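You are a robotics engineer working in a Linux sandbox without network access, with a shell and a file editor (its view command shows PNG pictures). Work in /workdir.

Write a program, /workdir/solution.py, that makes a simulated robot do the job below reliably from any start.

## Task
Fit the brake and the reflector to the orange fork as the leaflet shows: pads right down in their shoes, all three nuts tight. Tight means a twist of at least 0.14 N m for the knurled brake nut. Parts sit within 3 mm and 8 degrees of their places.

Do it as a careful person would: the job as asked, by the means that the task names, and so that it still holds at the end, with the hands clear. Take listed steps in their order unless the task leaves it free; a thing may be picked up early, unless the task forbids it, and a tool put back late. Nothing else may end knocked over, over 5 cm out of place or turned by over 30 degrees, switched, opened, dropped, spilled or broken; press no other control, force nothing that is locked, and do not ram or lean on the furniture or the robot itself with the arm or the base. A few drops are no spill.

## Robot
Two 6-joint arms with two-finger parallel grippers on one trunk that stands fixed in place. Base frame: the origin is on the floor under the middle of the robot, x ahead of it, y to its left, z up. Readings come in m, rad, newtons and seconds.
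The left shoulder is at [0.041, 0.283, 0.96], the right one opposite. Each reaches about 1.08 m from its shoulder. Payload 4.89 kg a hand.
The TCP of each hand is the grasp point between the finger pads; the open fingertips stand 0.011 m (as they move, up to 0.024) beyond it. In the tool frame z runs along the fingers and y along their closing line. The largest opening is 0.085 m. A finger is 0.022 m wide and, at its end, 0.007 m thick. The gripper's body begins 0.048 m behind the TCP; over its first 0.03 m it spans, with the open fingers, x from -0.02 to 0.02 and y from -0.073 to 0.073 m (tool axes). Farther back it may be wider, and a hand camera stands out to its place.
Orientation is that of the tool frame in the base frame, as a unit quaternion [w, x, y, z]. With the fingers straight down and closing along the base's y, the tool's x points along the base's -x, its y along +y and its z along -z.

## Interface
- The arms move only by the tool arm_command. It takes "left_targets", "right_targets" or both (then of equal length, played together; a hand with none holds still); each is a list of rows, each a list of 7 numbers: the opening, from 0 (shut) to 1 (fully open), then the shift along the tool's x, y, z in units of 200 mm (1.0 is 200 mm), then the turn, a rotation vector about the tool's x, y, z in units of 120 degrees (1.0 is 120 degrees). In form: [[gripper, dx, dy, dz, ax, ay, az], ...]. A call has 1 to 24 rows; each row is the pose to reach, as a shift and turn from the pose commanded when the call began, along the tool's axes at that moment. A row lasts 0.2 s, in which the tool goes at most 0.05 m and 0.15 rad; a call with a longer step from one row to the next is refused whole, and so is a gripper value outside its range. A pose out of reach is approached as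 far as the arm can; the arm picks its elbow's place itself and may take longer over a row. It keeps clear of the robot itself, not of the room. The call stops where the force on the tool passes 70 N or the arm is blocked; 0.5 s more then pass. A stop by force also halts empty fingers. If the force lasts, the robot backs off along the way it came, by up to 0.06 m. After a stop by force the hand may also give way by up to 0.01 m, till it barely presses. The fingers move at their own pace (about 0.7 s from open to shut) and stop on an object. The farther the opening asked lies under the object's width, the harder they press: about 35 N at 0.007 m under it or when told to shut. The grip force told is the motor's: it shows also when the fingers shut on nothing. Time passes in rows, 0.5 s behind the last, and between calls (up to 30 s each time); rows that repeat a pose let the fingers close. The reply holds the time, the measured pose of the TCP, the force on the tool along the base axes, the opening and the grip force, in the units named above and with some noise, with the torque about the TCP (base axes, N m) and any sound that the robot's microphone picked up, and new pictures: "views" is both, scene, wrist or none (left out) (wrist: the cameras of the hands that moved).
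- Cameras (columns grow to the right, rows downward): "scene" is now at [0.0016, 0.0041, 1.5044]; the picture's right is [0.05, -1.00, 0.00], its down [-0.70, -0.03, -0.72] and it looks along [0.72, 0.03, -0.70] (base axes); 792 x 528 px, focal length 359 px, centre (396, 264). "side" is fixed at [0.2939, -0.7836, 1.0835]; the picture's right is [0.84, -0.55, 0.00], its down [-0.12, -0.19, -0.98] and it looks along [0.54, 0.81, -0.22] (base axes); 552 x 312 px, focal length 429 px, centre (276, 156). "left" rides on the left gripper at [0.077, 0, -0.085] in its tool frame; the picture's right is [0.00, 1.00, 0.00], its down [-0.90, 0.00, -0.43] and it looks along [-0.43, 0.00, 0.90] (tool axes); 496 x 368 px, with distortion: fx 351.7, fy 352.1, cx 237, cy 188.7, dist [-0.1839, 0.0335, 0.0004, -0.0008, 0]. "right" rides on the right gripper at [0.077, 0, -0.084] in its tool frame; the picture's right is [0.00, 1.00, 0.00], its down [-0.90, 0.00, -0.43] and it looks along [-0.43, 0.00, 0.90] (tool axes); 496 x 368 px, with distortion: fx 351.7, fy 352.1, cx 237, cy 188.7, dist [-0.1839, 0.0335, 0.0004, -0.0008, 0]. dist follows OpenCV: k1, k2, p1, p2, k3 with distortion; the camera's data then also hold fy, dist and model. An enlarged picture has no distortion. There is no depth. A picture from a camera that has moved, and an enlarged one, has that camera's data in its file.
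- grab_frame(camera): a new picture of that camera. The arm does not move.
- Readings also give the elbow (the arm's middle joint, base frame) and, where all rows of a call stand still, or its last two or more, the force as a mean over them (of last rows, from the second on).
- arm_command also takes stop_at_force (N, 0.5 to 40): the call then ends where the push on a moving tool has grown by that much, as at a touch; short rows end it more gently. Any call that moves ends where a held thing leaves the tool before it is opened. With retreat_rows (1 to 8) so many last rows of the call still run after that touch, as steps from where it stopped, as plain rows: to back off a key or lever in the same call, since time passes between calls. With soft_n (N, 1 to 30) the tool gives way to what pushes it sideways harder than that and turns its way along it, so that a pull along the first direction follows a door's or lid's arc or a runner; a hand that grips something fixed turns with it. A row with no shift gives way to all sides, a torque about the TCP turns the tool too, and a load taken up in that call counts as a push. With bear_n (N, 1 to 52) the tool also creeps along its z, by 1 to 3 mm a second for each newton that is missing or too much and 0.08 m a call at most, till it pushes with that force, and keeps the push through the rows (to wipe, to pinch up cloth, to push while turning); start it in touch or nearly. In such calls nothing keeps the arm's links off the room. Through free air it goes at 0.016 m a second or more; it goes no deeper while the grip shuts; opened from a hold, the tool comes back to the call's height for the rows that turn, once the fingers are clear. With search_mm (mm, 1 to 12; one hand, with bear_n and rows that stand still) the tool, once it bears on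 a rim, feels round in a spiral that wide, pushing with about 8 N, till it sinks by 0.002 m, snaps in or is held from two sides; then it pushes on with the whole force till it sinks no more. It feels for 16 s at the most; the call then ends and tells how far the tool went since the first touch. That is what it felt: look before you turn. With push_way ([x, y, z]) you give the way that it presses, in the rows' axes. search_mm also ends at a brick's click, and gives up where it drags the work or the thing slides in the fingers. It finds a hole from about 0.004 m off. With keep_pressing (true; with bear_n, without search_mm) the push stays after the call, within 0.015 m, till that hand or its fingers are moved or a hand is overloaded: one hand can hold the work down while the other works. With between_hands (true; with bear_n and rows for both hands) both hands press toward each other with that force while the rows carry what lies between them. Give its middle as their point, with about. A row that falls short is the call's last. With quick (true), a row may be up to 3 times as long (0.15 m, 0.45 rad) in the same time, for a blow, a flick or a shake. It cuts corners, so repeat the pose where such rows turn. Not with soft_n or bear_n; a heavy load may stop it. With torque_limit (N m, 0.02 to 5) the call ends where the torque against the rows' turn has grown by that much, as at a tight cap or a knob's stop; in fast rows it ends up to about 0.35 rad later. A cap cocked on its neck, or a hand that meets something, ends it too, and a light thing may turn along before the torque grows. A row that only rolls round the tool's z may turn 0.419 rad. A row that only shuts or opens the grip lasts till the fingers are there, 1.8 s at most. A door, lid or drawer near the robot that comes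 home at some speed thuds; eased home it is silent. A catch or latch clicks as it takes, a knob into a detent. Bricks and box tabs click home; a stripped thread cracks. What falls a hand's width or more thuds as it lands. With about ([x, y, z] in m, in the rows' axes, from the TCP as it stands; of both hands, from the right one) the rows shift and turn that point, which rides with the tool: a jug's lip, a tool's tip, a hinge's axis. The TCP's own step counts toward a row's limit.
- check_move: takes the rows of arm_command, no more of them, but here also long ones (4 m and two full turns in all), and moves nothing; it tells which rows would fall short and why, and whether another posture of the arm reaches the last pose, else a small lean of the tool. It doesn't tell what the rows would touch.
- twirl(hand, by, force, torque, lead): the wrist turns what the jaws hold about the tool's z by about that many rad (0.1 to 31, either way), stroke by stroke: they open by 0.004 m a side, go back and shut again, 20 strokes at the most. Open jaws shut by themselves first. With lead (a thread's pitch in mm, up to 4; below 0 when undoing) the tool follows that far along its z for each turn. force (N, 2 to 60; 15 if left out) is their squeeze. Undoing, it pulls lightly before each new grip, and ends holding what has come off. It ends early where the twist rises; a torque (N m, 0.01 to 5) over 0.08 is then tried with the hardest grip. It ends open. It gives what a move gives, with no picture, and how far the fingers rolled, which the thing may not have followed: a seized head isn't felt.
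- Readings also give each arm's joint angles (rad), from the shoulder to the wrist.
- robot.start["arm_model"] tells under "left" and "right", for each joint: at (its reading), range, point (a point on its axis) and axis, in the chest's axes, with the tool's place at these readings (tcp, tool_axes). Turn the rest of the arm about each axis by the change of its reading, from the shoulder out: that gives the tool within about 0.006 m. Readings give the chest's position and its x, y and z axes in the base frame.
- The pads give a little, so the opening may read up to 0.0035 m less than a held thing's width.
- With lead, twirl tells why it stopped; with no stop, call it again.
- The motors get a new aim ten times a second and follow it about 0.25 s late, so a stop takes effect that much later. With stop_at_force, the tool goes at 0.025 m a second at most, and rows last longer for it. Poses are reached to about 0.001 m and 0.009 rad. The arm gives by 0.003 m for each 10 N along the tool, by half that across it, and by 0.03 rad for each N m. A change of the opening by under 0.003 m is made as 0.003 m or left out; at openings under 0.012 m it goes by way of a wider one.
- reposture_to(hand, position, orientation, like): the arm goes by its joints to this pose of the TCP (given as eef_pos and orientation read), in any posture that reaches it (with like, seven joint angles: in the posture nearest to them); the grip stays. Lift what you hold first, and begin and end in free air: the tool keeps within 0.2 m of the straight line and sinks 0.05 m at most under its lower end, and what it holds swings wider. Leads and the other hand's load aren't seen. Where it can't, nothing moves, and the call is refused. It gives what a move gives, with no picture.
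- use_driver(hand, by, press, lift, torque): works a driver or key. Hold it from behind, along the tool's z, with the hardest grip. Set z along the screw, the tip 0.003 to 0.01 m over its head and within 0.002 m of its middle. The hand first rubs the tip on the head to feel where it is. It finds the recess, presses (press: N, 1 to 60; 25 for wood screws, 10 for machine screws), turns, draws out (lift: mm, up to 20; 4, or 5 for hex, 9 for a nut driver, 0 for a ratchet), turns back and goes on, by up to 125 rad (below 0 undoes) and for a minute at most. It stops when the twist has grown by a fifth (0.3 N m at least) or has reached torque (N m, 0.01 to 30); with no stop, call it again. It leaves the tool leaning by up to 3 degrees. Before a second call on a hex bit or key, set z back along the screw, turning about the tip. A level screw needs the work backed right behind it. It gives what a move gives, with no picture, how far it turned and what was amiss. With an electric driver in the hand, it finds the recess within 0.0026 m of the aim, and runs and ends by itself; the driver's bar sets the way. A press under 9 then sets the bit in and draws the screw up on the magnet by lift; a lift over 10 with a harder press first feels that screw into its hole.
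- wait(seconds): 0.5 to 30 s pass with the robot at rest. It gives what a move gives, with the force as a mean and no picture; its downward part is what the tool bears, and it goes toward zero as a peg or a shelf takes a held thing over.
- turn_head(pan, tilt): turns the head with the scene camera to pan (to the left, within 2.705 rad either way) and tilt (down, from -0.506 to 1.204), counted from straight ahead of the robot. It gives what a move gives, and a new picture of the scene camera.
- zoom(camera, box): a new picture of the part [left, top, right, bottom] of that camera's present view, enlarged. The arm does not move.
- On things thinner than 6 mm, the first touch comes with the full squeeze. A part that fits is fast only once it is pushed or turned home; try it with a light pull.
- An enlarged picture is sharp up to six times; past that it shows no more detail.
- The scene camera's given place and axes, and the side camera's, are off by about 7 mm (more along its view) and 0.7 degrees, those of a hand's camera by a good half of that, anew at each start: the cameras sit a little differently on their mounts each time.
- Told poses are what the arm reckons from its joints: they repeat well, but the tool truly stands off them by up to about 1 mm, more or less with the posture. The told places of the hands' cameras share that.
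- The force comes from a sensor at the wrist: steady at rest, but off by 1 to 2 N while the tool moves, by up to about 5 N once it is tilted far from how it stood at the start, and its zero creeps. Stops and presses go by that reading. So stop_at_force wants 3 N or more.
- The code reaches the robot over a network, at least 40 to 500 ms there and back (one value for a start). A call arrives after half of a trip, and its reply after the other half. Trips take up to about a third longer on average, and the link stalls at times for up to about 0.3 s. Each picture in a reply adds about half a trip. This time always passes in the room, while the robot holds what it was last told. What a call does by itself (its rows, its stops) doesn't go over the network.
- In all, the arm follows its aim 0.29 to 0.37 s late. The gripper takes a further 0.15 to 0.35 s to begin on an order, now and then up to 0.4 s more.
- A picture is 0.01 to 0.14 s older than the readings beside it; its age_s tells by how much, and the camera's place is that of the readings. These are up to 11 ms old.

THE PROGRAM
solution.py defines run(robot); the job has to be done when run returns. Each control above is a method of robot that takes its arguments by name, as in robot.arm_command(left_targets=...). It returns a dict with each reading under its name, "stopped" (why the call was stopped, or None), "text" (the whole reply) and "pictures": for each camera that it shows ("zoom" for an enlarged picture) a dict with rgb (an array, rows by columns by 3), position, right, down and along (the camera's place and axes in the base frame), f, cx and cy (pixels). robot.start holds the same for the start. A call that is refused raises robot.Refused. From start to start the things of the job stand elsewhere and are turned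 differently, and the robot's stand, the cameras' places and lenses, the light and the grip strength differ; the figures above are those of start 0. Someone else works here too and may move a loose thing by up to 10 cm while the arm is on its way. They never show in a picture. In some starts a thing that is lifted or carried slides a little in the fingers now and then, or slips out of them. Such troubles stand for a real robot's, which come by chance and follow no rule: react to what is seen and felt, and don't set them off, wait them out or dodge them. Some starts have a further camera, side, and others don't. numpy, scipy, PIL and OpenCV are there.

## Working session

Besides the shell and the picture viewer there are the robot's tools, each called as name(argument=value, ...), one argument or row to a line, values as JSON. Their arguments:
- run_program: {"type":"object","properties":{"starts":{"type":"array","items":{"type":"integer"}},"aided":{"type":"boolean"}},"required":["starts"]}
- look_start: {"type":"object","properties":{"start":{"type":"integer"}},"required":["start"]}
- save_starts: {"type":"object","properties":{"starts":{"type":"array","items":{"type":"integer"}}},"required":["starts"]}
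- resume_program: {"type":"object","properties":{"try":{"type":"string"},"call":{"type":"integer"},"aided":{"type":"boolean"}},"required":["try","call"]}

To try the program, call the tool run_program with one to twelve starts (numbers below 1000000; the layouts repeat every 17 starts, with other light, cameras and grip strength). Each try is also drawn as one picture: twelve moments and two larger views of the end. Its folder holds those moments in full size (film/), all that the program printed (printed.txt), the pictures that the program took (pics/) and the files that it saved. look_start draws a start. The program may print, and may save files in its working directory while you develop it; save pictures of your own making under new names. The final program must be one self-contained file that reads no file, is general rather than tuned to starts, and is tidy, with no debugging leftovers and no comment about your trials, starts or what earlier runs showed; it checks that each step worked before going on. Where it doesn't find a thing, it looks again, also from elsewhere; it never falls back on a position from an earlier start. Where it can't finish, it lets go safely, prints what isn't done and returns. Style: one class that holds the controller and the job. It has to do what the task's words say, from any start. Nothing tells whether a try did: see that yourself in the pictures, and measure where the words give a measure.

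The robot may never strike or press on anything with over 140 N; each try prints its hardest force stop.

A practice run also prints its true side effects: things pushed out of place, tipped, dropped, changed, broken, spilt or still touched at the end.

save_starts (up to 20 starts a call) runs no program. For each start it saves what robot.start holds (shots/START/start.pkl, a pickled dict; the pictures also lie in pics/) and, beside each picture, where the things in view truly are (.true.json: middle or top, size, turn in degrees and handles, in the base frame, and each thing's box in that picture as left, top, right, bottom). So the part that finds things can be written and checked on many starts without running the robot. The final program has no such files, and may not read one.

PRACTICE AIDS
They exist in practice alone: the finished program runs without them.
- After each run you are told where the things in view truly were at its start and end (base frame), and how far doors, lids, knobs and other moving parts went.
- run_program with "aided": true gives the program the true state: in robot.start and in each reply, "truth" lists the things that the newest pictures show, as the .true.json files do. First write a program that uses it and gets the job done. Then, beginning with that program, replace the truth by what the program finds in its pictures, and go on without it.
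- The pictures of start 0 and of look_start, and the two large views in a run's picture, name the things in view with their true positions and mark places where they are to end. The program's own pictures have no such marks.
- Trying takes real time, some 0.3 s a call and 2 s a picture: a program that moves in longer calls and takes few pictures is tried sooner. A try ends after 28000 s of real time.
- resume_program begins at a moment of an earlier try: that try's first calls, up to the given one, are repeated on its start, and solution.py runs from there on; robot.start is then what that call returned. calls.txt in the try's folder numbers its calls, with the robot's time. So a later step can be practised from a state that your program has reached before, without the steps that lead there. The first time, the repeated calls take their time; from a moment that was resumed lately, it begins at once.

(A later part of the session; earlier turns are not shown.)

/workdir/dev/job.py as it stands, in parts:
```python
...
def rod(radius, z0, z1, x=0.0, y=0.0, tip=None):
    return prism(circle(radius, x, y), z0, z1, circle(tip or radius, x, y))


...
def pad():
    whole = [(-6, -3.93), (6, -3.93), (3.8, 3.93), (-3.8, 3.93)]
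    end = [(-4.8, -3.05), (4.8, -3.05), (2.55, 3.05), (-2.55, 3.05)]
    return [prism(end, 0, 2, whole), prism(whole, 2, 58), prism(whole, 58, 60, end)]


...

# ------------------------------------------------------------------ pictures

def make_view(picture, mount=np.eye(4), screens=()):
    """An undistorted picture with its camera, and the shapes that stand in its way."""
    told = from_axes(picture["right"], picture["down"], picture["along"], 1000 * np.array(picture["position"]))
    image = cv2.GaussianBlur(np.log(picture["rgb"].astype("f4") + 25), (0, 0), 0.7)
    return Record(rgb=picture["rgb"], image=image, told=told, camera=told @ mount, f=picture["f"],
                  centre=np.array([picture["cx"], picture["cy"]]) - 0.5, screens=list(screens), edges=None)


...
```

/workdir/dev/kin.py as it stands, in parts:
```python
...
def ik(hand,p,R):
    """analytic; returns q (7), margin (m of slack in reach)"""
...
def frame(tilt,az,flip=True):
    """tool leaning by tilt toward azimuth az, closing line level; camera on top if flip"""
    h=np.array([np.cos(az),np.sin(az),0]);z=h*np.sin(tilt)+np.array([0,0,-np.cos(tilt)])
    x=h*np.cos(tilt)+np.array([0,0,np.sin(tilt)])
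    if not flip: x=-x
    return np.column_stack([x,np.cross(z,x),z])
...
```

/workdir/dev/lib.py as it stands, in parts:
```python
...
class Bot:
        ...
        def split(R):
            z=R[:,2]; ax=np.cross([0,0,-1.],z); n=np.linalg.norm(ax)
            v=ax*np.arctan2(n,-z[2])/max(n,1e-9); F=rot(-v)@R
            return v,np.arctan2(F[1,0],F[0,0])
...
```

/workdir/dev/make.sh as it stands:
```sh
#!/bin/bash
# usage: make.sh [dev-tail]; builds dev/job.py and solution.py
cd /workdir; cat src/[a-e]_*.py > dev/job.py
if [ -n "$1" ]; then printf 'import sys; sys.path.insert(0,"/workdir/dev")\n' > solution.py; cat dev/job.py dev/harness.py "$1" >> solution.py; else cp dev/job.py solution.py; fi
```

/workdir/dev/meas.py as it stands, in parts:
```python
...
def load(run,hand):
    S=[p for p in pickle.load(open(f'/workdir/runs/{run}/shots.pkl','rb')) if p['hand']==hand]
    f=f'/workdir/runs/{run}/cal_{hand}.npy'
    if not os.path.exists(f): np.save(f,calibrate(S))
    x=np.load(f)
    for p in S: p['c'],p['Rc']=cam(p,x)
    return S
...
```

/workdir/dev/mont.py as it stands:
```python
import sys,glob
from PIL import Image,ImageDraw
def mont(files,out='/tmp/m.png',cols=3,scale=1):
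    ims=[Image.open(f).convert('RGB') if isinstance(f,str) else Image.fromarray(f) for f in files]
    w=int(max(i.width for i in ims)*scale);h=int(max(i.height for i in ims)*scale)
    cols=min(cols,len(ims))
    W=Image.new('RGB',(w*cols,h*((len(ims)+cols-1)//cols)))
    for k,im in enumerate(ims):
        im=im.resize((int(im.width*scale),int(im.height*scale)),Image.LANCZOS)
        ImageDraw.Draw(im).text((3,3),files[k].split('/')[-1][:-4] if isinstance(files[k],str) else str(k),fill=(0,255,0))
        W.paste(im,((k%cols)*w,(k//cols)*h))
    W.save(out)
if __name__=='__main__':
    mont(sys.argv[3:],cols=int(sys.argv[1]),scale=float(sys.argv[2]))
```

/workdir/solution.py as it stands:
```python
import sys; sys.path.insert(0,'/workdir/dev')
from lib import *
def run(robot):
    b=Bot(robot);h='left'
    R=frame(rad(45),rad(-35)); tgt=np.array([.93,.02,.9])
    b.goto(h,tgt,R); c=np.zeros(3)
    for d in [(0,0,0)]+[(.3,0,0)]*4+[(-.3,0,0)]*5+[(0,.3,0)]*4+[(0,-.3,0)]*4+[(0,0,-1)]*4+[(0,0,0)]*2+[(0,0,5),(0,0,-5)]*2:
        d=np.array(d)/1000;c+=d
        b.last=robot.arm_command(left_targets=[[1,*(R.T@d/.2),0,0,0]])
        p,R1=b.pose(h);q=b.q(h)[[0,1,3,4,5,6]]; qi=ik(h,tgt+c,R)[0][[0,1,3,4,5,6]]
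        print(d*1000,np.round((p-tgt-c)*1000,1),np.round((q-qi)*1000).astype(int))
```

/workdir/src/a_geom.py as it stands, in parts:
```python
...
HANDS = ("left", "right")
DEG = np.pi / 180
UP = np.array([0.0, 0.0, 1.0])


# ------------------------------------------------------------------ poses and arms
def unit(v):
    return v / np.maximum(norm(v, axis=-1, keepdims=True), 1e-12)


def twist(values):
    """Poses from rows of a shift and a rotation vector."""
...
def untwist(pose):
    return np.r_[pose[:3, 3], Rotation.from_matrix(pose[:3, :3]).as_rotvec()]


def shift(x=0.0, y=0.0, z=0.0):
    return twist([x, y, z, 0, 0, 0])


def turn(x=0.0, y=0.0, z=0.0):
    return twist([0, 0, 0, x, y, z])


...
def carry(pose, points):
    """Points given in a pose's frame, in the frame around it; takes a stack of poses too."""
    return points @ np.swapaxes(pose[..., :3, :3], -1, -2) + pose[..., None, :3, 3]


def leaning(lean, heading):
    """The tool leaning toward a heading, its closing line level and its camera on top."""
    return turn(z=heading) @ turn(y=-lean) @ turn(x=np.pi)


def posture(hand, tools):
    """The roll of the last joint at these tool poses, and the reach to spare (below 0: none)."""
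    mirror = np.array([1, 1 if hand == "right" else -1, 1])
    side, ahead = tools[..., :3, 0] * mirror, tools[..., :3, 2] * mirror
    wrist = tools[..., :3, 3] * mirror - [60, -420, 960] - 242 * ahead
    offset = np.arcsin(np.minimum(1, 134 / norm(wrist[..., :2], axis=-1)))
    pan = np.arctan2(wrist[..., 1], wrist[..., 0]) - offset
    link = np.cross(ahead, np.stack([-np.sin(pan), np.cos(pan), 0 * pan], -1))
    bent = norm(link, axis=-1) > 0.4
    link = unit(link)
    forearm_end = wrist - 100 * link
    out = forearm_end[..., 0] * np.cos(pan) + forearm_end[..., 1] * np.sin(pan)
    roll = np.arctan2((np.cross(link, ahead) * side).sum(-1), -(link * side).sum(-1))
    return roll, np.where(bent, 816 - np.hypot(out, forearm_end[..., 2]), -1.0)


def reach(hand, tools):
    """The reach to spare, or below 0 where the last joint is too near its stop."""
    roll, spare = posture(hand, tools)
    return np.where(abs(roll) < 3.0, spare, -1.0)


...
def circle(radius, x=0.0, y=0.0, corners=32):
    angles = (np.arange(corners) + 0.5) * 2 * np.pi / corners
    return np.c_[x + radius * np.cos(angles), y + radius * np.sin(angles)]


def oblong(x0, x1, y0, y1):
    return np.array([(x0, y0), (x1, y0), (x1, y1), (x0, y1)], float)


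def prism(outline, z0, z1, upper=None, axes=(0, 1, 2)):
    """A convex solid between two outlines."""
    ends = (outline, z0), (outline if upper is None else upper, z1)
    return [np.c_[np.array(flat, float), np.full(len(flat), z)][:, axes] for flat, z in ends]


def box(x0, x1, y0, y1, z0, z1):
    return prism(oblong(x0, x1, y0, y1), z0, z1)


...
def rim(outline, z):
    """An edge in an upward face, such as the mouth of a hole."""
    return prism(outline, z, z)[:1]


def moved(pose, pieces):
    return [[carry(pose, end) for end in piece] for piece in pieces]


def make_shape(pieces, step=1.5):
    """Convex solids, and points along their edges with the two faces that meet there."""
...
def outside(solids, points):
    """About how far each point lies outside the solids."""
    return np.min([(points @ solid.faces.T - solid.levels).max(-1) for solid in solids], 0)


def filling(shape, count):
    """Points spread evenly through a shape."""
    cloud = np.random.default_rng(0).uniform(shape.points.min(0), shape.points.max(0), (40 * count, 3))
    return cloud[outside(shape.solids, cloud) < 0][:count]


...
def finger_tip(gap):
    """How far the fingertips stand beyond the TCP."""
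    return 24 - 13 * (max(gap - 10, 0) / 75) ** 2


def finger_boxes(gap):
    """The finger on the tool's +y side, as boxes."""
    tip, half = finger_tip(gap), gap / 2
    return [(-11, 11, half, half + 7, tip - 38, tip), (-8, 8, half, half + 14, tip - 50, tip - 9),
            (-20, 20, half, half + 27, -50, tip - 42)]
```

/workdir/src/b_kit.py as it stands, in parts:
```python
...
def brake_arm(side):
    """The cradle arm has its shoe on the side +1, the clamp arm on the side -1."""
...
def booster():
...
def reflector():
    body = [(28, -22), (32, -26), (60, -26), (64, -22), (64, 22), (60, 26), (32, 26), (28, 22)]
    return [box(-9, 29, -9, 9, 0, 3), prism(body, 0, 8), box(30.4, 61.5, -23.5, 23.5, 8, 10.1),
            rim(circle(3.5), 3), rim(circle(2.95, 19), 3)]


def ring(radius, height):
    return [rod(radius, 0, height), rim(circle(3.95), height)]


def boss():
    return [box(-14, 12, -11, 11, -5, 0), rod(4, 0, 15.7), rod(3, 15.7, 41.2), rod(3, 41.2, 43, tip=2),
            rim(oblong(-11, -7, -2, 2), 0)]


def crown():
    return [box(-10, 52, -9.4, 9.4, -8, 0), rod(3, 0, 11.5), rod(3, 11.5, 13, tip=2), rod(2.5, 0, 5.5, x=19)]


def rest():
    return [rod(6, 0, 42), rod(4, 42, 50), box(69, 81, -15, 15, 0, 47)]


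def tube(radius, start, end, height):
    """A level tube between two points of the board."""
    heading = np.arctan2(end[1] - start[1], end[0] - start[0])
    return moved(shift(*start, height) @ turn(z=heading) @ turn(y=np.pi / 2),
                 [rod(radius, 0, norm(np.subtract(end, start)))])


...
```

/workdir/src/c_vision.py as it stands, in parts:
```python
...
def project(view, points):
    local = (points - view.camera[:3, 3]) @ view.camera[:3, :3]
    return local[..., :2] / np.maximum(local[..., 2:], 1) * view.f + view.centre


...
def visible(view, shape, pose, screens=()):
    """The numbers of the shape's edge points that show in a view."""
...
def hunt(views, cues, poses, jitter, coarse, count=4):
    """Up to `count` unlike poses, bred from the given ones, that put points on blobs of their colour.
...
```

View /tmp/m.png

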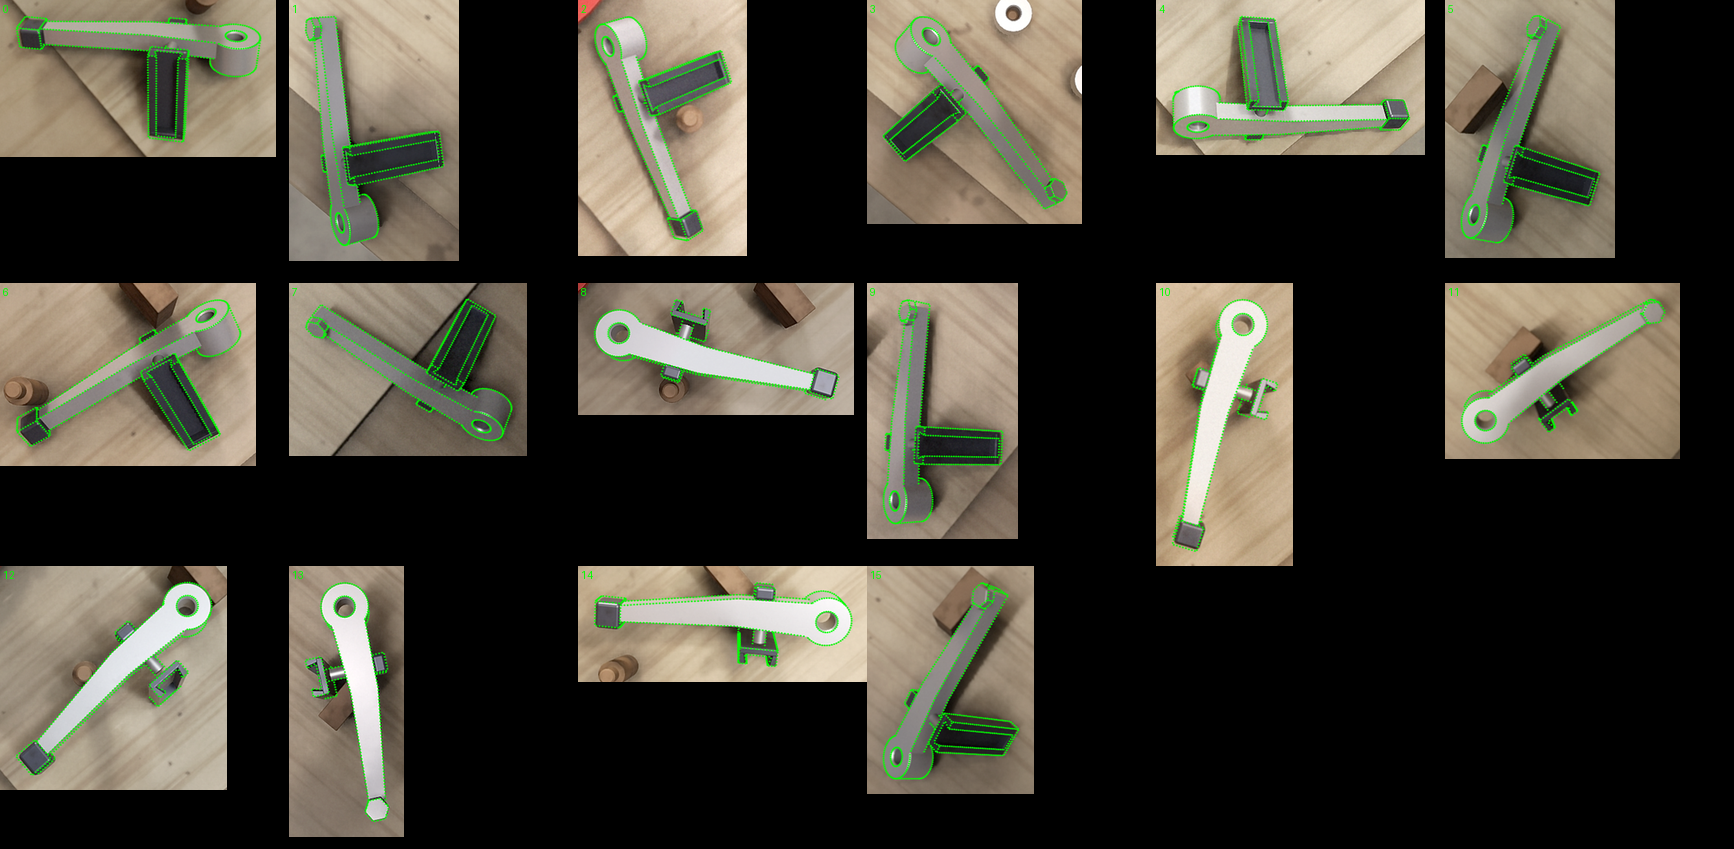

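```bash
cd /workdir/src
python3 - <<'E'
s=open('b_kit.py').read()
s=s[:s.index('def tube(')]
s+='''def pocket():
    return [box(-11, 11, -8.7, 8.7, 0, 14), rim(oblong(-7, 7, -4.7, 4.7), 14)]


def tubes(radius, height, *bends):
    """Level tubes from each point of the board to the next."""
    return [moved(shift(x0, y0, height) @ turn(z=np.arctan2(y1 - y0, x1 - x0)) @ turn(y=np.pi / 2),
                  [prism(circle(radius, corners=16), 0, np.hypot(x1 - x0, y1 - y0))])[0]
            for (x0, y0), (x1, y1) in zip(bends, bends[1:])]


def make_thing(name, pieces, pose, **more):
    """Something on the board, with a thinned cloud of its points for keeping clear of it."""
    shape = make_shape(pieces)
    cloud = shape.points[np.unique(np.round(shape.points / 2), axis=0, return_index=True)[1]]
    return Record(name=name, pieces=pieces, shape=shape, pose=pose, cloud=cloud, **more)


def make_part(name, pieces, colour, home, sites, is_round=False, stands=()):
    """A loose part. Each site is a point between two faces to grip, their heading and their distance."""
    part = make_thing(name, pieces, home, colour=colour, sites=sites, is_round=is_round, stands=stands, fitted=False)
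    part.filling = filling(part.shape, 70)
    part.middle = shift(*part.filling.mean(0))
    part.size = norm(part.shape.points - part.middle[:3, 3], axis=1).max()
    return part


def make_seat(base, pose, depth, drop=0.0):
    """A place on a base, reached straight down through `depth`, the last `drop` of it by gravity."""
    return Record(base=base, pose=pose, depth=depth, drop=drop)


def ground(points):
    """The height to stay above at these points of the kit's frame, allowing for clutter off the board."""
    aside, back = abs(points[..., 0]), points[..., 1]
    zones = [aside > 690, back > 150, (aside > 460) & (back > -60), (aside < 226) & (abs(back) < 70),
             (aside < 424) & (back > -239)]
    return np.select(zones, [1000, 260, 130, 6, 0], -9)


BENCH_HEIGHT = 740
NEAR, FAR, CROWN = shift(0, -42, 66), shift(0, 42, 66), shift(135, 0, 68)
STUDS = moved(NEAR, boss()) + moved(FAR, boss()) + moved(CROWN, crown())
LEGS = [tube for side in (-1, 1) for tube in tubes(11.5, 48, *np.array(
    [(-240, 52), (70, 46), (95, 39), (113, 22), (119, 0)]) * [1, side])]
PLATE = [box(-190, 225, -68, 68, 0, 6)]
JIG = (LEGS + PLATE + tubes(18, 48, (120, 0), (255, 0)) + [box(75, 87, -7, 7, 6, 96), box(202, 220, -22, 22, 6, 72)]
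       + [box(-178, -150, y - 17, y + 17, 6, 67) for y in (-51, 51)])
'''
open('b_kit.py','w').write(s)
E
cat > d_control.py <<'E'


# ------------------------------------------------------------------ the robot and the job

class BrakeFitter:
    """Drives the two arms and does the leaflet's steps. A RuntimeError ends the job."""

    def __init__(self, robot):
        self.robot, self.reply = robot, robot.start
        self.aim = {hand: self.tool(hand) for hand in HANDS}
        self.opening = {hand: self.gap(hand) for hand in HANDS}
        self.lens = {hand: robot.start["pictures"][hand] for hand in HANDS}
        self.eye = {hand: inv(self.tool(hand)) @ make_view(self.lens[hand]).told for hand in HANDS}
        self.mount = {hand: np.eye(4) for hand in HANDS}
        self.hand = self.load = self.grip = self.kit = None
        self.lay_out()

    # ---- readings

    def tool(self, hand):
        w, x, y, z = self.reply[f"{hand}_orientation"]
        return twist(np.r_[1000 * np.array(self.reply[f"{hand}_eef_pos"]), Rotation.from_quat([x, y, z, w]).as_rotvec()])

    def gap(self, hand):
        return 1000 * self.reply[f"{hand}_finger_gap"]

    def force(self):
        return np.array(self.reply[f"{self.hand}_wrist_force"])

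    # ---- motion of the hand in use

    def play(self, steps, **options):
        """Go through pairs of a tool pose and an opening; gives why that was stopped, or None."""
        hand = self.hand
        for first in range(0, len(steps), 20):
            batch, back = steps[first:first + 20], inv(self.aim[hand])
            rows = [[min(1.0, opening / 85), *(untwist(back @ pose) / np.repeat([200, 120 * DEG], 3)).tolist()]
                    for pose, opening in batch]
            self.reply = self.robot.arm_command(**{f"{hand}_targets": rows}, **options)
            self.aim[hand], self.opening[hand] = batch[-1]
            stray = untwist(inv(self.aim[hand]) @ self.tool(hand))
            if self.reply["stopped"] or norm(stray[:3]) > 1.2 or norm(stray[3:]) > 0.012:
                self.aim[hand] = self.tool(hand)
            if self.reply["stopped"]:
                return self.reply["stopped"]
        return None

    def follow(self, poses, **options):
        return self.play([(pose, self.opening[self.hand]) for pose in poses], **options)

    def line(self, start, goal, step=40):
        """Poses along a straight way, each within one row of the last."""
        way, swing = (goal - start)[:3, 3], untwist(inv(start) @ goal)[3:]
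        count = int(max(norm(way) / step, norm(swing) / 0.13)) + 1
        return [shift(*way * part) @ start @ turn(*swing * part) for part in np.arange(1, count + 1) / count]

    def move(self, goal, step=40, **options):
        return self.follow(self.line(self.aim[self.hand], goal, step), **options)

    def settle(self, goal, point):
        """Bring a point that rides on the tool as near to its place at the goal as the arm's steps allow."""
        for _ in range(3):
            miss = (point - carry(self.tool(self.hand) @ inv(goal), point[None]))[0]
            if abs(miss).max() < 0.6:
                break
            self.move(shift(*np.round(miss)) @ self.aim[self.hand])

    def set_opening(self, opening):
        self.play([(self.aim[self.hand], opening)])

    def crossing(self, start, goal):
        """Poses between two in free air, spinning the way round that the last joint allows."""
        leans, spins = [], []
        for pose in (start, goal):
            hinge = np.cross(-UP, pose[:3, 2])
            leans.append(unit(hinge) * np.arctan2(norm(hinge), -pose[2, 2]))
            upright = turn(*-leans[-1]) @ pose
            spins.append(np.arctan2(upright[1, 0], upright[0, 0]))
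        way, swing = (goal - start)[:3, 3], leans[1] - leans[0]
        for spin in (spins[1] - spins[0] + np.pi) % (2 * np.pi) - np.pi + np.array([0, -2, 2]) * np.pi:
            count = int(max(norm(way) / 36, (norm(swing) + abs(spin)) / 0.13)) + 1
            poses = np.array([shift(*start[:3, 3] + way * part) @ turn(*leans[0] + swing * part)
                              @ turn(z=spins[0] + spin * part) @ turn(x=np.pi) for part in np.linspace(0, 1, count + 1)])
            if abs(np.diff(posture(self.hand, poses)[0])).max() < 1.5:
                return poses
        raise RuntimeError("the wrist has no way to its next pose")

    def travel(self, goal):
        """Rise as far as needed, cross, and come down to the goal; gives why that was stopped, or None."""
        start = self.aim[self.hand]
        level, cloud = self.crossing(start, goal), self.obstacles()
        for floor in min(start[2, 3], goal[2, 3]) + np.arange(0, 301, 15):
            poses = level.copy()
            poses[:, 2, 3] = np.maximum(poses[:, 2, 3], floor)
            for _ in range(40):
                poses[posture(self.hand, poses)[1] < 2, 0, 3] -= 3
            between = [pose for a, b in zip(poses, poses[1:]) for pose in self.line(a, b, 12)]
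            if self.kit is None or all(self.clearance(self.hand, inv(self.kit) @ pose, 85 if self.load is None else
                                                      self.gap(self.hand), cloud, self.load) > 7 for pose in between):
                break
        stops = [start, *poses, goal]
        return self.follow([pose for a, b in zip(stops, stops[1:]) if abs(a - b).max() > 1e-3
                            for pose in self.line(a, b, 45)] or [goal])

    def use(self, hand):
        """Make this the hand in use, with the other one out of the way."""
        if self.hand not in (None, hand):
            self.park()
        self.hand = hand

    def park(self):
        side = 1 if self.hand == "left" else -1
        self.travel(shift(560, 400 * side, 1040) @ leaning(0.2, -0.9 * side))

    # ---- keeping clear

    def things(self, *left_out):
        return [thing for thing in self.fixtures + self.parts
                if thing.pose is not None and not any(thing is other for other in (self.load, *left_out))]

    def obstacles(self, *left_out):
        return np.vstack([carry(thing.pose, thing.cloud) for thing in self.things(*left_out)])

    def clearance(self, hand, tool, gap, cloud, load=None):
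        """About how far the hand and wrist stay from the cloud and the ground, all in the kit's frame."""
        boxes = np.array(finger_boxes(gap) + [(-20, 20, 0, gap / 2 + 31, -78, -48), (-38, 38, 0, 63, -165, -78),
                                              (40, 100, 0, 45, -118, -68), (-46, 46, 0, 46, -290, -165)])
        middles, halves = (boxes[:, 1::2] + boxes[:, ::2]) / 2, (boxes[:, 1::2] - boxes[:, ::2]) / 2
        corners = (middles[:, None] + halves[:, None] * list(itertools.product((-1, 1), repeat=3))).reshape(-1, 3)
        corners = carry(tool, np.vstack([corners, corners * [1, -1, 1]]))
        joints = carry(inv(self.kit), wrist_joints(hand, self.kit @ tool))
        lowest = np.vstack([corners] + [joints + 62 * np.array(way) for way in
                                        ((0, 0, -1), (1, 0, 0), (-1, 0, 0), (0, 1, 0))])
        least = (lowest[:, 2] - ground(lowest)).min()
        low = cloud[cloud[:, 2] > lowest[:, 2].min() - 12]
        if len(low):
            least = min(least, norm(low[:, None] - joints, axis=2).min() - 62)
            near = carry(inv(tool), low)
            near = near[(abs(near[:, :2]) < 112).all(1) & (near[:, 2] < 36)]
            near[:, 1] = abs(near[:, 1])
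            least = (abs(near[:, None] - middles) - halves).max(2).min(initial=least)
        if load is not None:
            least = min(least, self.part_clearance(load, tool @ self.grip, cloud))
        return least

    def part_clearance(self, part, pose, cloud):
        near = carry(inv(pose), cloud[norm(cloud - (pose @ part.middle)[:3, 3], axis=1) < part.size + 12])
        points = carry(pose, part.cloud)
        return outside(part.shape.solids, near).min(initial=(points[:, 2] - ground(points)).min())

    # ---- looking

    def look(self, point=None, half=None):
        """A view from the hand in use, whole or enlarged to show `half` mm each way from a point."""
        hand, lens = self.hand, self.lens[self.hand]
        size = np.array(lens["rgb"].shape[1::-1], float)
        centre = extent = size / 2
        if point is not None:
            local = carry(inv(self.tool(hand) @ self.eye[hand] @ self.mount[hand]), point[None])[0]
            flat = local[:2] / local[2]
            bent = flat * (1 + lens["dist"][0] * (flat @ flat) + lens["dist"][1] * (flat @ flat) ** 2)
            extent = size * np.clip(lens["f"] * half / local[2] / size[1], 1 / 11, 0.5)
            centre = np.clip(bent * lens["f"] + [lens["cx"], lens["cy"]], extent, size - extent)
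        self.reply = self.robot.zoom(camera=hand, box=[*(centre - extent).tolist(), *(centre + extent).tolist()])
        finger = [box(*sides) for sides in finger_boxes(self.gap(hand))]
        fingers = make_shape(finger + moved(turn(z=np.pi), finger), 50)
        return make_view(self.reply["pictures"]["zoom"], self.mount[hand], [(fingers, self.tool(hand))])

    def vantages(self, hand, point, distance):
        """Tool poses that the hand can take with its camera on a point, from unlike sides."""
        side, cloud, poses = (-1 if hand == "left" else 1), self.obstacles(), []
        for lean, heading in ((25, 40), (48, 35), (45, 100), (-5, 100), (-5, 35), (62, 70), (62, 35), (45, 65), (25, 75)):
            pose = leaning(lean * DEG, side * heading * DEG)
            pose = shift(*point - (pose @ self.eye[hand] @ shift(z=distance))[:3, 3]) @ pose
            if reach(hand, pose) > 4 and self.clearance(hand, inv(self.kit) @ pose, 85, cloud) > 20:
                poses.append(pose)
        return poses

    def inspect(self, point, half, count, distance=210):
        """Views of a point from several sides."""
        views = []
        for pose in self.vantages(self.hand, point, distance)[:count]:
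            self.travel(pose)
            views.append(self.look(point, half))
        return views

    def screens(self, *left_out):
        """What may hide a thing from the camera."""
        screens = [(thing.shape, self.kit @ thing.pose) for thing in self.things(*left_out)]
        if self.load is not None and not any(self.load is other for other in left_out):
            screens.append((self.load.shape, self.tool(self.hand) @ self.grip))
        return screens
E
python3 - <<'E'
s=open('a_geom.py').read()
a=s.index('def posture');b=s.index('def reach')
s=s[:a]+'''def wrist_joints(hand, tools):
    """Where the three joints of the wrist lie at these tool poses, from the hand back to the forearm."""
    side = 1 if hand == "right" else -1
    last = tools[..., :3, 3] - 242 * tools[..., :3, 2]
    way = last - SHOULDERS[hand]
    pan = np.arctan2(way[..., 1], way[..., 0]) - side * np.arcsin(np.minimum(1, 134 / norm(way[..., :2], axis=-1)))
    across = np.stack([-np.sin(pan), np.cos(pan), 0 * pan], -1)
    middle = last - 100 * unit(np.cross(tools[..., :3, 2], across))
    return np.stack([last, middle, middle - side * 134 * across], -2)


def posture(hand, tools):
    """The roll of the last joint at these tool poses, and the reach to spare (below 0: none)."""
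    last, middle, first = np.moveaxis(wrist_joints(hand, tools), -2, 0)
    roll = np.arctan2(((last - middle) * tools[..., :3, 1]).sum(-1), ((middle - last) * tools[..., :3, 0]).sum(-1))
    bent = abs((unit(middle - first) * tools[..., :3, 2]).sum(-1)) < 0.92
    return roll, np.where(bent, 816 - norm(first - SHOULDERS[hand], axis=-1), -1.0)


'''+s[b:]
s=s.replace('UP = np.array([0.0, 0.0, 1.0])\n','UP = np.array([0.0, 0.0, 1.0])\nSHOULDERS = {"left": np.array([60, 420, 960]), "right": np.array([60, -420, 960])}\n')
open('a_geom.py','w').write(s)
E
cd ..; cat src/[a-e]_*.py > dev/job.py; cat > /tmp/a.py <<'E'
exec(open('/workdir/dev/off.py').read())
import kin
for h in HANDS:
    for l,a in((45,-35),(20,60),(-10,100),(50,170)):
        T=shift(850,50,800)@leaning(l*DEG,a*DEG);q,m=kin.ik(h,T[:3,3]/1000,T[:3,:3]);print(h,np.allclose(T[:3,:3],kin.frame(l*DEG,a*DEG)),q[6].round(3),round(m*1000,1),np.array(posture(h,T)))
E
python3 /tmp/a.py
```

```text
left True 2.846 196.5 [ -2.85 195.52]
left True -1.725 55.5 [ 1.73 54.51]
left True -1.152 75.1 [ 1.15 74.07]
left True 0.058 -165.1 [  -0.06 -166.09]
right True -2.106 57.1 [-2.11 56.14]
right True 2.455 75.0 [ 2.46 73.97]
right True 1.835 -12.6 [  1.84 -13.55]
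right True 0.317 -174.9 [   0.32 -175.91]
```

```bash
cd /workdir/src
cat > e_job.py <<'E'

    # ---- finding the kit

    def lay_out(self):
        """The fixtures of the kit's board, and its parts with the holders in which to seek them first."""
        self.fork = make_thing("fork", STUDS, np.eye(4))
        rests = [make_thing("rest", rest(), shift(x, -135)) for x in (-345, 235)]
        pockets = [make_thing("pocket", pocket(), shift(x, -175)) for x in (-165, -120)]
        posts = [make_seat(thing, shift(z=42), 8) for thing in rests]
        slots = [make_seat(thing, turn(z=angle), 14, 2) for thing in pockets for angle in (0, np.pi)]
        self.arms = [make_part(name, brake_arm(side), "grey", None,
                               [((30, 20.2 * side, z), 0, 18) for z in (6, -4, 12, -14)]
                               + [((0, 0, 9), angle * DEG, 23) for angle in (90, 75, 105, 60, 120, 50, 130)], stands=posts)
                     for name, side in (("clamp arm", -1), ("cradle arm", 1))]
        self.pads = [make_part("pad", pad(), "red", thing.pose,
                               [((0, 0, 50), 90 * DEG, 7.9), ((0, -2, 50), 0, 12)], stands=slots) for thing in pockets]
        self.washers = [make_part("washer", ring(9, 2), "brass", shift(x, -185, 12), [((0, 0, 1), 0, 18)], True)
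                        for x in (-65, -17)]
        self.sleeves = [make_part("sleeve", ring(7, 12), "grey", shift(x, -130, 12), [((0, 0, 8), 0, 14)], True)
                        for x in (-65, -17)]
        self.nuts = [make_part("nut", ring(9, 10), "grey", shift(x, -160, 12),
                               [((0, 0, z), 0, 18) for z in (6, 9)], True) for x in (50, 100, 150)]
        self.booster = make_part("booster", booster(), "red", shift(-385, 0, 12),
                                 [((29.9 + 51.7 * np.cos(angle), 50 * np.sin(angle), z), angle, 17.8)
                                  for z in (2.5, 5) for angle in np.array([0, 15, -15, 30, -30, 45, -45, 60, -60]) * DEG])
        self.reflector = make_part("reflector", reflector(), "grey", shift(331, 0, 10),
                                   [((x, 0, 5), 90 * DEG, 52) for x in (42, 50)]
                                   + [((46, y, 5), 0, 36) for y in (-19, 19)])
        rings = self.washers + self.sleeves + self.nuts
        holders = ([rod(5, 0, 12, *part.pose[:2, 3]) for part in rings]
                   + [box(x - 3, x + 3, -58, 58, 0, 12) for x in (-363, -323)]
                   + [box(x - 3, x + 3, -26, 26, 0, 10) for x in (345, 381)])
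        self.fixtures = [self.fork, make_thing("jig", JIG + holders, np.eye(4)), *rests, *pockets]
        self.parts = [*self.arms, *self.pads, *rings, self.booster, self.reflector]

    def spot_jig(self, views, guesses, coarse):
        """The kit's rough pose from the orange fork over its blue plate, or None."""
        plate = np.array([(x, y, 6.0) for x in range(-180, 220, 22) for y in (-60, 0, 60)])
        poses, scores = hunt(views, [("orange", filling(make_shape(LEGS), 90)), ("blue", plate)], guesses,
                             np.array([1, 1, 0, 0, 0, 1]), coarse, 1)
        return poses[0] if scores[0] > 0.08 else None

    def survey(self):
        for hand in HANDS:
            self.hand = hand
            self.park()
        guesses = twist([(x, y, BENCH_HEIGHT, 0, 0, angle * DEG) for x in range(550, 1200, 25)
                         for y in range(-450, 451, 30) for angle in range(0, 360, 12)])
        for pan in (0, 0.4, -0.4):
            self.reply = self.robot.turn_head(pan=pan, tilt=0.7)
            self.kit = self.spot_jig([make_view(self.reply["pictures"]["scene"])], guesses, 20)
            if self.kit is not None:
                break
        else:
            raise RuntimeError("the fork is not in sight")
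        views = {}
        for hand, x in (("right", 270), ("left", -310)):
            self.use(hand)
            views[hand] = self.calibrate(carry(self.kit, np.array([[x, -140, 15]]))[0])
        self.find_kit()
        for arm, hand, x in zip(self.arms, ("right", "left"), (270, -310)):
            self.spot(arm, views[hand], np.array([x, -140]), 170)

    def calibrate(self, point):
        """Learn how the camera of the hand in use sits, and the board's height; gives the views used."""
        views = []
        for distance in (240, 190):
            views += self.inspect(point, 105, 5, distance)
            result = calibrate(views)
            if result is not None:
                self.mount[self.hand] = result[0]
                for view in views:
                    view.camera = view.told @ result[0]
                return views
        raise RuntimeError(f"the {self.hand} camera shows too little to measure by")

    def find_kit(self):
        """Measure the kit's pose with the camera of the hand in use."""
        for _ in range(3):
            views = self.inspect(carry(self.kit, np.array([[30, 0, 60]]))[0], 150, 3, 240)
            guesses = self.kit @ twist([(x, y, 0, 0, 0, angle * DEG) for x in range(-120, 121, 12)
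                                        for y in range(-120, 121, 12) for angle in range(-30, 31, 5)])
            rough = self.spot_jig(views, guesses, 10)
            if rough is not None:
                self.kit = fit(views, make_shape(STUDS + PLATE), rough, np.array([8, 4, 4, 0, 0, 0.02]),
                               screens=[(make_shape(LEGS, 50), rough)])[0]
                self.kit, score = fit(views, self.fork.shape, self.kit, np.array([1.5, 1.5, 1.5, 0, 0, 0.005]),
                                      screens=self.screens(self.fork))
                if score > 0.4:
                    return
        raise RuntimeError("the fork's studs can't be made out")

    # ---- finding the parts

    def spot(self, part, views, around, span):
        """Seek a part in these views, within `span` of a point of the board; says whether it is there."""
        guesses = []
        side = np.sign(part.sites[0][0][1])
        for roll, height in ((0, 4), (28, 4), (55, 0)):
            lying = turn(x=side * roll * DEG) @ inv(part.middle)
            lying = shift(z=height - carry(lying, part.cloud)[:, 2].min()) @ lying
            steps = np.arange(-span, span + 1, 16)
            guesses.append(self.kit @ twist([(around[0] + x, around[1] + y, 0, 0, 0, angle * DEG) for x in steps
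                                             for y in steps for angle in range(0, 360, 18)]) @ lying)
        poses, _ = hunt(views, [(part.colour, part.filling)], np.vstack(guesses), np.ones(6), 8, 3)
        screens = self.screens(part)
        pose, score = max((fit(views, part.shape, pose, np.array([2, 2, 2, 0.08, 0.04, 0.04]), pose @ part.middle, screens)
                           for pose in poses), key=lambda result: result[1])
        part.pose = inv(self.kit) @ pose if score > 0.42 else None
        return part.pose is not None

    # ---- planning

    def strain(self, hand, tools, rise):
        """What each tool pose costs in reach, lean and sight; endless where it won't do."""
        spare = np.minimum(reach(hand, tools), reach(hand, shift(z=rise) @ tools))
        lean, sight = np.arccos(-tools[..., 2, 2].clip(-1, 1)), -(tools @ self.eye[hand])[..., 2, 2]
        cost = 0.5 * lean + 0.03 * np.maximum(0, 25 - spare) + 1 - sight
        return np.where((spare > 2) & (lean < 66 * DEG) & (sight > 0.45), cost, np.inf)

    def approach(self, tool):
        """The way off a part: as near straight up as the open fingers allow."""
        return unit(UP - tool[:3, 1] * tool[2, 1])

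    def best_end(self, hand, tools, costs, width, cloud):
        """The cost and the number of the cheapest of these tool poses, with its clearance counted in."""
        best = np.inf, None
        for index in np.argsort(costs)[:8]:
            if costs[index] >= best[0]:
                break
            room = np.inf
            for back in (0, 10, 25):
                if room > 0.8:
                    room = min(room, self.clearance(hand, shift(*back * self.approach(tools[index])) @ tools[index],
                                                    width + 6, cloud))
            if room > 0.8:
                best = min(best, (costs[index] + 0.4 * max(0, 2.7 - room), index))
        return best

    def plan(self, part, start, seat):
        """The cheapest hand and grasp that take a part from a pose to a seat, or None."""
        holds = [(shift(*point) @ turn(z=heading + flip) @ turn(y=roll * DEG) @ shift(across, 0, depth - finger_tip(width)),
                  width, 0.02 * rank + 0.12 * max(0, 8 - min(depth, 11 - abs(across))))
                 for rank, (point, heading, width) in enumerate(part.sites)
                 for flip in (-np.pi / 2, np.pi / 2) for roll in np.arange(70, 291, 7.5)
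                 for across, depth in ((0, 4), (0, 8), (0, 14), (6, 5), (-6, 5), (4, 7), (-4, 7))]
        grasps, widths, looseness = (np.array(column) for column in zip(*holds))
        alike = np.array([turn(z=angle * DEG) for angle in range(0, 180, 8)] if part.is_round else [np.eye(4)])
        poses = start, seat.base.pose @ seat.pose @ shift(z=seat.drop)
        if part.is_round:
            alike = np.vstack([alike, turn(z=np.pi) @ alike])
        others, best = self.obstacles(part), Record(cost=np.inf)
        clouds = [np.vstack([others, carry(pose, part.cloud)]) for pose in poses]
        tools = [pose @ alike @ grasps[:, None] for pose in poses]
        for hand in sorted(HANDS, key=lambda hand: hand != self.hand):
            costs = [self.strain(hand, self.kit @ ends, rise) for ends, rise in zip(tools, (40, seat.depth + 5))]
            base = looseness + 0.2 * (hand != self.hand)
            bounds = base + costs[0].min(1) + costs[1].min(1)
            for g in np.argsort(bounds)[:500]:
                if bounds[g] >= best.cost - 0.02:
                    break
                cost, first = self.best_end(hand, tools[0][g], costs[0][g], widths[g], clouds[0])
                if first is not None:
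                    more, last = self.best_end(hand, tools[1][g], costs[1][g], widths[g], clouds[1])
                    if base[g] + cost + more < best.cost:
                        best = Record(cost=base[g] + cost + more, hand=hand, seat=seat, width=widths[g],
                                      grasp=alike[first] @ grasps[g], spin=alike[last] @ inv(alike[first]))
        return best

    def route(self, part, seat):
        """The plan for a part's next move: to its seat, or to a stand where it can be gripped anew."""
        best = self.plan(part, part.pose, seat)
        least = best.cost - 2
        for stand in part.stands if best.cost > 2.5 else ():
            pose = stand.base.pose @ stand.pose
            taken = any(other.pose is not None and norm((other.pose - pose)[:3, 3]) < 8
                        for other in self.parts if other is not part)
            if not taken:
                first = self.plan(part, part.pose, stand)
                total = first.cost + (self.plan(part, pose, seat).cost if first.cost < least else np.inf)
                if total < least:
                    best, least = first, total
        return best

    # ---- handling

    def slack(self, part, place, height, tilt, spin):
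        return np.array([place, place, height, tilt, tilt, 0 if part.is_round else spin])

    def recheck(self, part, slack):
        """Measure a part anew from where the hand stands; says whether it is where it was thought to be."""
        guess = self.kit @ part.pose
        middle = (guess @ part.middle)[:3, 3]
        pose, score = fit([self.look(middle, part.size + 10)], part.shape, guess, slack, shift(*middle), self.screens(part))
        if score > 0.42:
            part.pose = inv(self.kit) @ pose
        return score > 0.42

    def pick(self, part, plan):
        """Take a part and lift it; says whether it is in the hand."""
        self.use(plan.hand)
        tool = self.kit @ part.pose @ plan.grasp
        way = self.approach(tool)
        self.opening[self.hand] = 70
        self.travel(shift(*45 * way) @ tool)
        if not self.recheck(part, self.slack(part, 2, 0.7, 0.01, 0.03)):
            part.pose = None
            return False
        tool = self.kit @ part.pose @ plan.grasp
        self.set_opening(plan.width + 6)
        above = shift(*25 * way) @ tool
        self.move(above)
        self.settle(above, (above @ inv(plan.grasp))[:3, 3])
        if self.move(shift(*-25 * way) @ self.aim[self.hand], 3, stop_at_force=5):
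            self.move(shift(*45 * way) @ tool)
            return False
        self.set_opening(max(0, plan.width - 9))
        self.load, self.grip = part, inv(self.tool(self.hand)) @ self.kit @ part.pose
        self.width = plan.width
        self.move(shift(z=20) @ self.aim[self.hand], 5)
        return self.holding()

    def holding(self):
        return abs(self.gap(self.hand) - self.width + 1) < 3.5

    def measure_load(self):
        """See how the part lies in the fingers; says whether it could be made out."""
        part, tool = self.load, self.tool(self.hand)
        view = self.look((tool @ self.grip @ part.middle)[:3, 3], part.size + 8)
        pinch = tool @ shift(z=finger_tip(self.width) - 7)
        pose, score = fit([view], part.shape, tool @ self.grip, np.array([2, 0.7, 2, 0.015, 0.08, 0.03]), pinch)
        if score > 0.42:
            self.grip = inv(tool) @ pose
        return score > 0.42

    def measure_base(self, seat):
        """See where a seat is from here; says whether it could be made out."""
        base = seat.base
        point = (self.kit @ base.pose @ seat.pose @ shift(z=seat.depth - 10))[:3, 3]
        is_part = hasattr(base, "fitted")
        pose, score = fit([self.look(point, 32)], base.shape, self.kit @ base.pose,
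                          np.array([1.5, 1.5, 0.7, 0, 0, 0.04 if is_part else 0.001]), shift(*point), self.screens(base))
        if score > 0.35:
            if is_part:
                base.pose = inv(self.kit) @ pose
            else:
                self.kit = pose @ inv(base.pose)
        return score > 0.35

    def tool_for(self, plan, height):
        seat = plan.seat
        return self.kit @ seat.base.pose @ seat.pose @ shift(z=height) @ plan.spin @ inv(self.grip)

    def line_up(self, plan):
        """Bring the held part right over its seat, by what the camera shows of both."""
        height = plan.seat.depth + 4
        hover = self.tool_for(plan, height + 6)
        self.travel(shift(*-30 * unit(hover[:2, 0])) @ hover)
        if not (self.holding() and self.measure_load() and self.measure_base(plan.seat)):
            return False
        hover = self.tool_for(plan, height)
        self.move(hover)
        self.settle(hover, (hover @ self.grip)[:3, 3])
        return True

    def height_over(self, seat):
        return (self.tool(self.hand) @ self.grip - self.kit @ seat.base.pose @ seat.pose)[2, 3]

    def lower(self, seat, height, force):
        """Lower the held part till it is this far over its seat or meets this force."""
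        return self.move(shift(z=round(height - self.height_over(seat))) @ self.aim[self.hand], 2.5, stop_at_force=force)

    def let_go(self):
        part = self.load
        part.pose = inv(self.kit) @ self.tool(self.hand) @ self.grip
        self.set_opening(self.width + 6)
        self.load = None
        self.move(shift(*35 * self.approach(self.aim[self.hand])) @ self.aim[self.hand], 12)


def run(robot):
    BrakeFitter(robot).work()
E
cat > ../dev/harness.py <<'E'


# ================= dev harness
import pickle,time,os,traceback,inspect as _ins
np.set_printoptions(precision=2,suppress=True,linewidth=170)
_S=Record(n=0,calls=0,job=None,t0=time.time())
def _draw(view,items,screens=(),up=1.):
    im=(255*(view.rgb/255.)**.75).astype('u1')
    for m,T,col in items:
        k=visible(view,m,T,screens);uv=project(view,carry(T,m.points[k]))
        for u,v in uv: cv2.circle(im,(int(u*16),int(v*16)),12,col,-1,cv2.LINE_AA,4)
    return im
_fit=fit
def fit(views,shape,guess,slack,about=None,screens=()):
    T,q=_fit(views,shape,guess,slack,about,screens);_S.n+=1
    f=_ins.currentframe().f_back;who=f.f_code.co_name
    if who.startswith('<'): who=f.f_back.f_code.co_name
    ab=guess if about is None else about;d=untwist(inv(ab)@T@inv(guess)@ab)*[1,1,1,57.3,57.3,57.3]
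    print(f'  fit{_S.n:03d} {who} q={q:.2f}',np.round(d,1))
    if views: cv2.imwrite(f'f{_S.n:03d}_{who}.jpg',_draw(views[0],[(shape,T,(0,255,0))],screens)[...,::-1],[1,88])
    if q<.5 and who!='spot': pickle.dump(([Record(**{**v.__dict__,'edges':None,'image':None}) for v in views],shape,guess,slack,about,screens),open(f'f{_S.n:03d}.pkl','wb'))
    return T,q
class _Robot:
    def __init__(s,r): s._r=r;s.start=r.start;s.Refused=r.Refused
    def __getattr__(s,k):
        def f(**a):
            r=getattr(s._r,k)(**a);_S.calls+=1
            if r.get('stopped'): print(f'  STOP call {_S.calls}:',r['stopped'])
            if 'sound' in r or 'hear' in r.get('text','').lower(): print(f'  SOUND call {_S.calls}:',r.get('sound'))
            return r
        return f
def _trace(name):
    g=getattr(BrakeFitter,name,None)
    if g is None: return
    def f(s,*a,**k):
        t=time.time();r=g(s,*a,**k)
        arg=' '.join(x.name for x in a if hasattr(x,'name'))
        if name in('plan','route'):
            txt='none' if r.cost==np.inf else f'cost {r.cost:.2f} {r.hand} w{r.width} seat {r.seat.base.name} '
            if r.cost<np.inf:
                for T in (s.kit@(a[1] if name=='plan' else a[0].pose)@r.grasp,s.kit@r.seat.base.pose@r.seat.pose@r.spin@r.grasp):
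                    txt+=f'[lean {np.degrees(np.arccos(-T[2,2].clip(-1,1))):.0f} az {np.degrees(np.arctan2(T[1,2],T[0,2])):.0f} camz {T[2,0]:.1f} spare {reach(r.hand,T):.0f}]'
        else: txt='' if r is None or isinstance(r,list) else str(r)[:60]
        h=s.hand;print(f'{_S.calls} t={s.reply["time_s"]:.0f} {name} {arg}: {txt}'+('' if name in('plan','route') else f' gap {s.gap(h):.1f} F {s.force()}')+f' ({time.time()-t:.0f}s)')
        return r
    setattr(BrakeFitter,name,f)
for _n in 'survey calibrate find_kit spot route pick line_up lower let_go put_on screw press_home search'.split(): _trace(_n)
def save(j):
    pickle.dump(({k:v for k,v in j.__dict__.items() if k not in('robot','reply')},_S.calls,_S.n),open(f'state{_S.calls}.pkl','wb'));print('SAVED',_S.calls)
def begin(robot,state=None):
    r=_Robot(robot)
    if state is None: return BrakeFitter(r)
    j=BrakeFitter.__new__(BrakeFitter);d,_S.calls,_S.n=pickle.load(open('/workdir/runs/'+state,'rb'));j.__dict__.update(d);j.robot=r;j.reply=robot.start
    return j
def show(j,tag=''):
    h=j.hand;print(tag,_S.calls,'tcp',(inv(j.kit)@j.tool(h))[:3,3],'F',j.force(),'T',np.round(j.reply[h+'_torque'],3).tolist(),'gap',round(j.gap(h),1),j.reply[h+'_grasp_force'])
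def snap(j,name,point=None,half=None):
    v=j.look(None if point is None else carry(j.kit,np.array([point],float))[0],half);cv2.imwrite(name+'.jpg',_draw(v,[])[...,::-1]);return v
E
cat > ../dev/x1.py <<'E'
def run(robot):
    j=begin(robot);j.survey();save(j)
    print(untwist(j.kit),[untwist(j.mount[h])*[1,1,1,57,57,57] for h in HANDS])
E
../dev/make.sh dev/x1.py
```

```text
(no output)
```

run_program(
  starts=[0],
)

```text
start 0: the program crashed; ended at 15 s after 5 calls; force stops 0; side effects: none; picture: runs/009_start0/film.png
truly, at the start (base frame, m): cradle brake arm middle [0.73, 0.344, 0.743], turned 16.0 degrees; clamp brake arm middle [0.689, -0.214, 0.745], turned -92.0 degrees; brake pad middle [0.71, 0.13, 0.769], turned -90.0 degrees; boss washer middle [0.7, 0.03, 0.752], turned -90.0 degrees; booster sleeve middle [0.755, 0.03, 0.757], turned -90.0 degrees; brake pad middle [0.71, 0.085, 0.769], turned -90.0 degrees; boss washer middle [0.7, -0.018, 0.752], turned -90.0 degrees; booster sleeve middle [0.755, -0.018, 0.757], turned -90.0 degrees; brake booster middle [0.885, 0.309, 0.753], turned -90.0 degrees; white reflector middle [0.885, -0.393, 0.754], turned -90.0 degrees; knurled brake nut middle [0.725, -0.085, 0.756], turned -90.0 degrees; knurled brake nut middle [0.725, -0.135, 0.756], turned -90.0 degrees; knurled brake nut middle [0.726, -0.185, 0.756], turned -83.0 degrees
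truly, at the end (base frame, m): cradle brake arm middle [0.73, 0.344, 0.743], turned 16.0 degrees; clamp brake arm middle [0.689, -0.214, 0.745], turned -92.0 degrees; brake pad middle [0.71, 0.13, 0.769], turned -90.0 degrees; boss washer middle [0.7, 0.03, 0.752], turned -90.0 degrees; booster sleeve middle [0.755, 0.03, 0.757], turned -90.0 degrees; brake pad middle [0.71, 0.085, 0.769], turned -90.0 degrees; boss washer middle [0.7, -0.018, 0.752], turned -90.0 degrees; booster sleeve middle [0.755, -0.018, 0.757], turned -90.0 degrees; brake booster middle [0.885, 0.309, 0.753], turned -90.0 degrees; white reflector middle [0.885, -0.393, 0.754], turned -90.0 degrees; knurled brake nut middle [0.725, -0.085, 0.756], turned -90.0 degrees; knurled brake nut middle [0.725, -0.135, 0.756], turned -90.0 degrees; knurled brake nut middle [0.726, -0.185, 0.756], turned -83.0 degrees; fork jig middle [0.885, -0.038, 0.793], turned -90.0 degrees; brake board middle [0.81, -0.035, 0.759], turned -90.0 degrees
Traceback (most recent call last):
  File "solution.py", line 1039, in run
    j=begin(robot);j.survey();save(j)
                   ~~~~~~~~^^
  File "solution.py", line 1015, in f
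    t=time.time();r=g(s,*a,**k)
                    ~^^^^^^^^^^
  File "solution.py", line 756, in survey
    views[hand] = self.calibrate(carry(self.kit, np.array([[x, -140, 15]]))[0])
                  ~~~~~~~~~~~~~~^^^^^^^^^^^^^^^^^^^^^^^^^^^^^^^^^^^^^^^^^^^^^^^
  File "solution.py", line 1015, in f
    t=time.time();r=g(s,*a,**k)
                    ~^^^^^^^^^^
  File "solution.py", line 765, in calibrate
    views += self.inspect(point, 105, 5, distance)
             ~~~~~~~~~~~~^^^^^^^^^^^^^^^^^^^^^^^^^
  File "solution.py", line 689, in inspect
    views.append(self.look(point, half))
                 ~~~~~~~~~^^^^^^^^^^^^^
  File "solution.py", line 670, in look
    finger = [box(*sides) for sides in finger_boxes(self.gap(hand))]
                                                    ~~~~~~~~^^^^^^
  File "solution.py", line 530, in gap
    return 1000 * self.reply[f"{hand}_finger_gap"]
                  ~~~~~~~~~~^^^^^^^^^^^^^^^^^^^^^^
KeyError: 'right_finger_gap'
```

```bash
cd /workdir; python3 - <<'E'
s=open('src/d_control.py').read()
s=s.replace('self.reply = self.robot.zoom(camera=hand,','shown = self.robot.zoom(camera=hand,').replace('make_view(self.reply["pictures"]["zoom"]','make_view(shown["pictures"]["zoom"]')
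open('src/d_control.py','w').write(s)
s=open('src/e_job.py').read()
s=s.replace('''            self.reply = self.robot.turn_head(pan=pan, tilt=0.7)
''','''            self.reply = self.robot.turn_head(pan=pan, tilt=0.7)
''')
open('src/e_job.py','w').write(s)
E
dev/make.sh dev/x1.py
```

```text
(no output)
```

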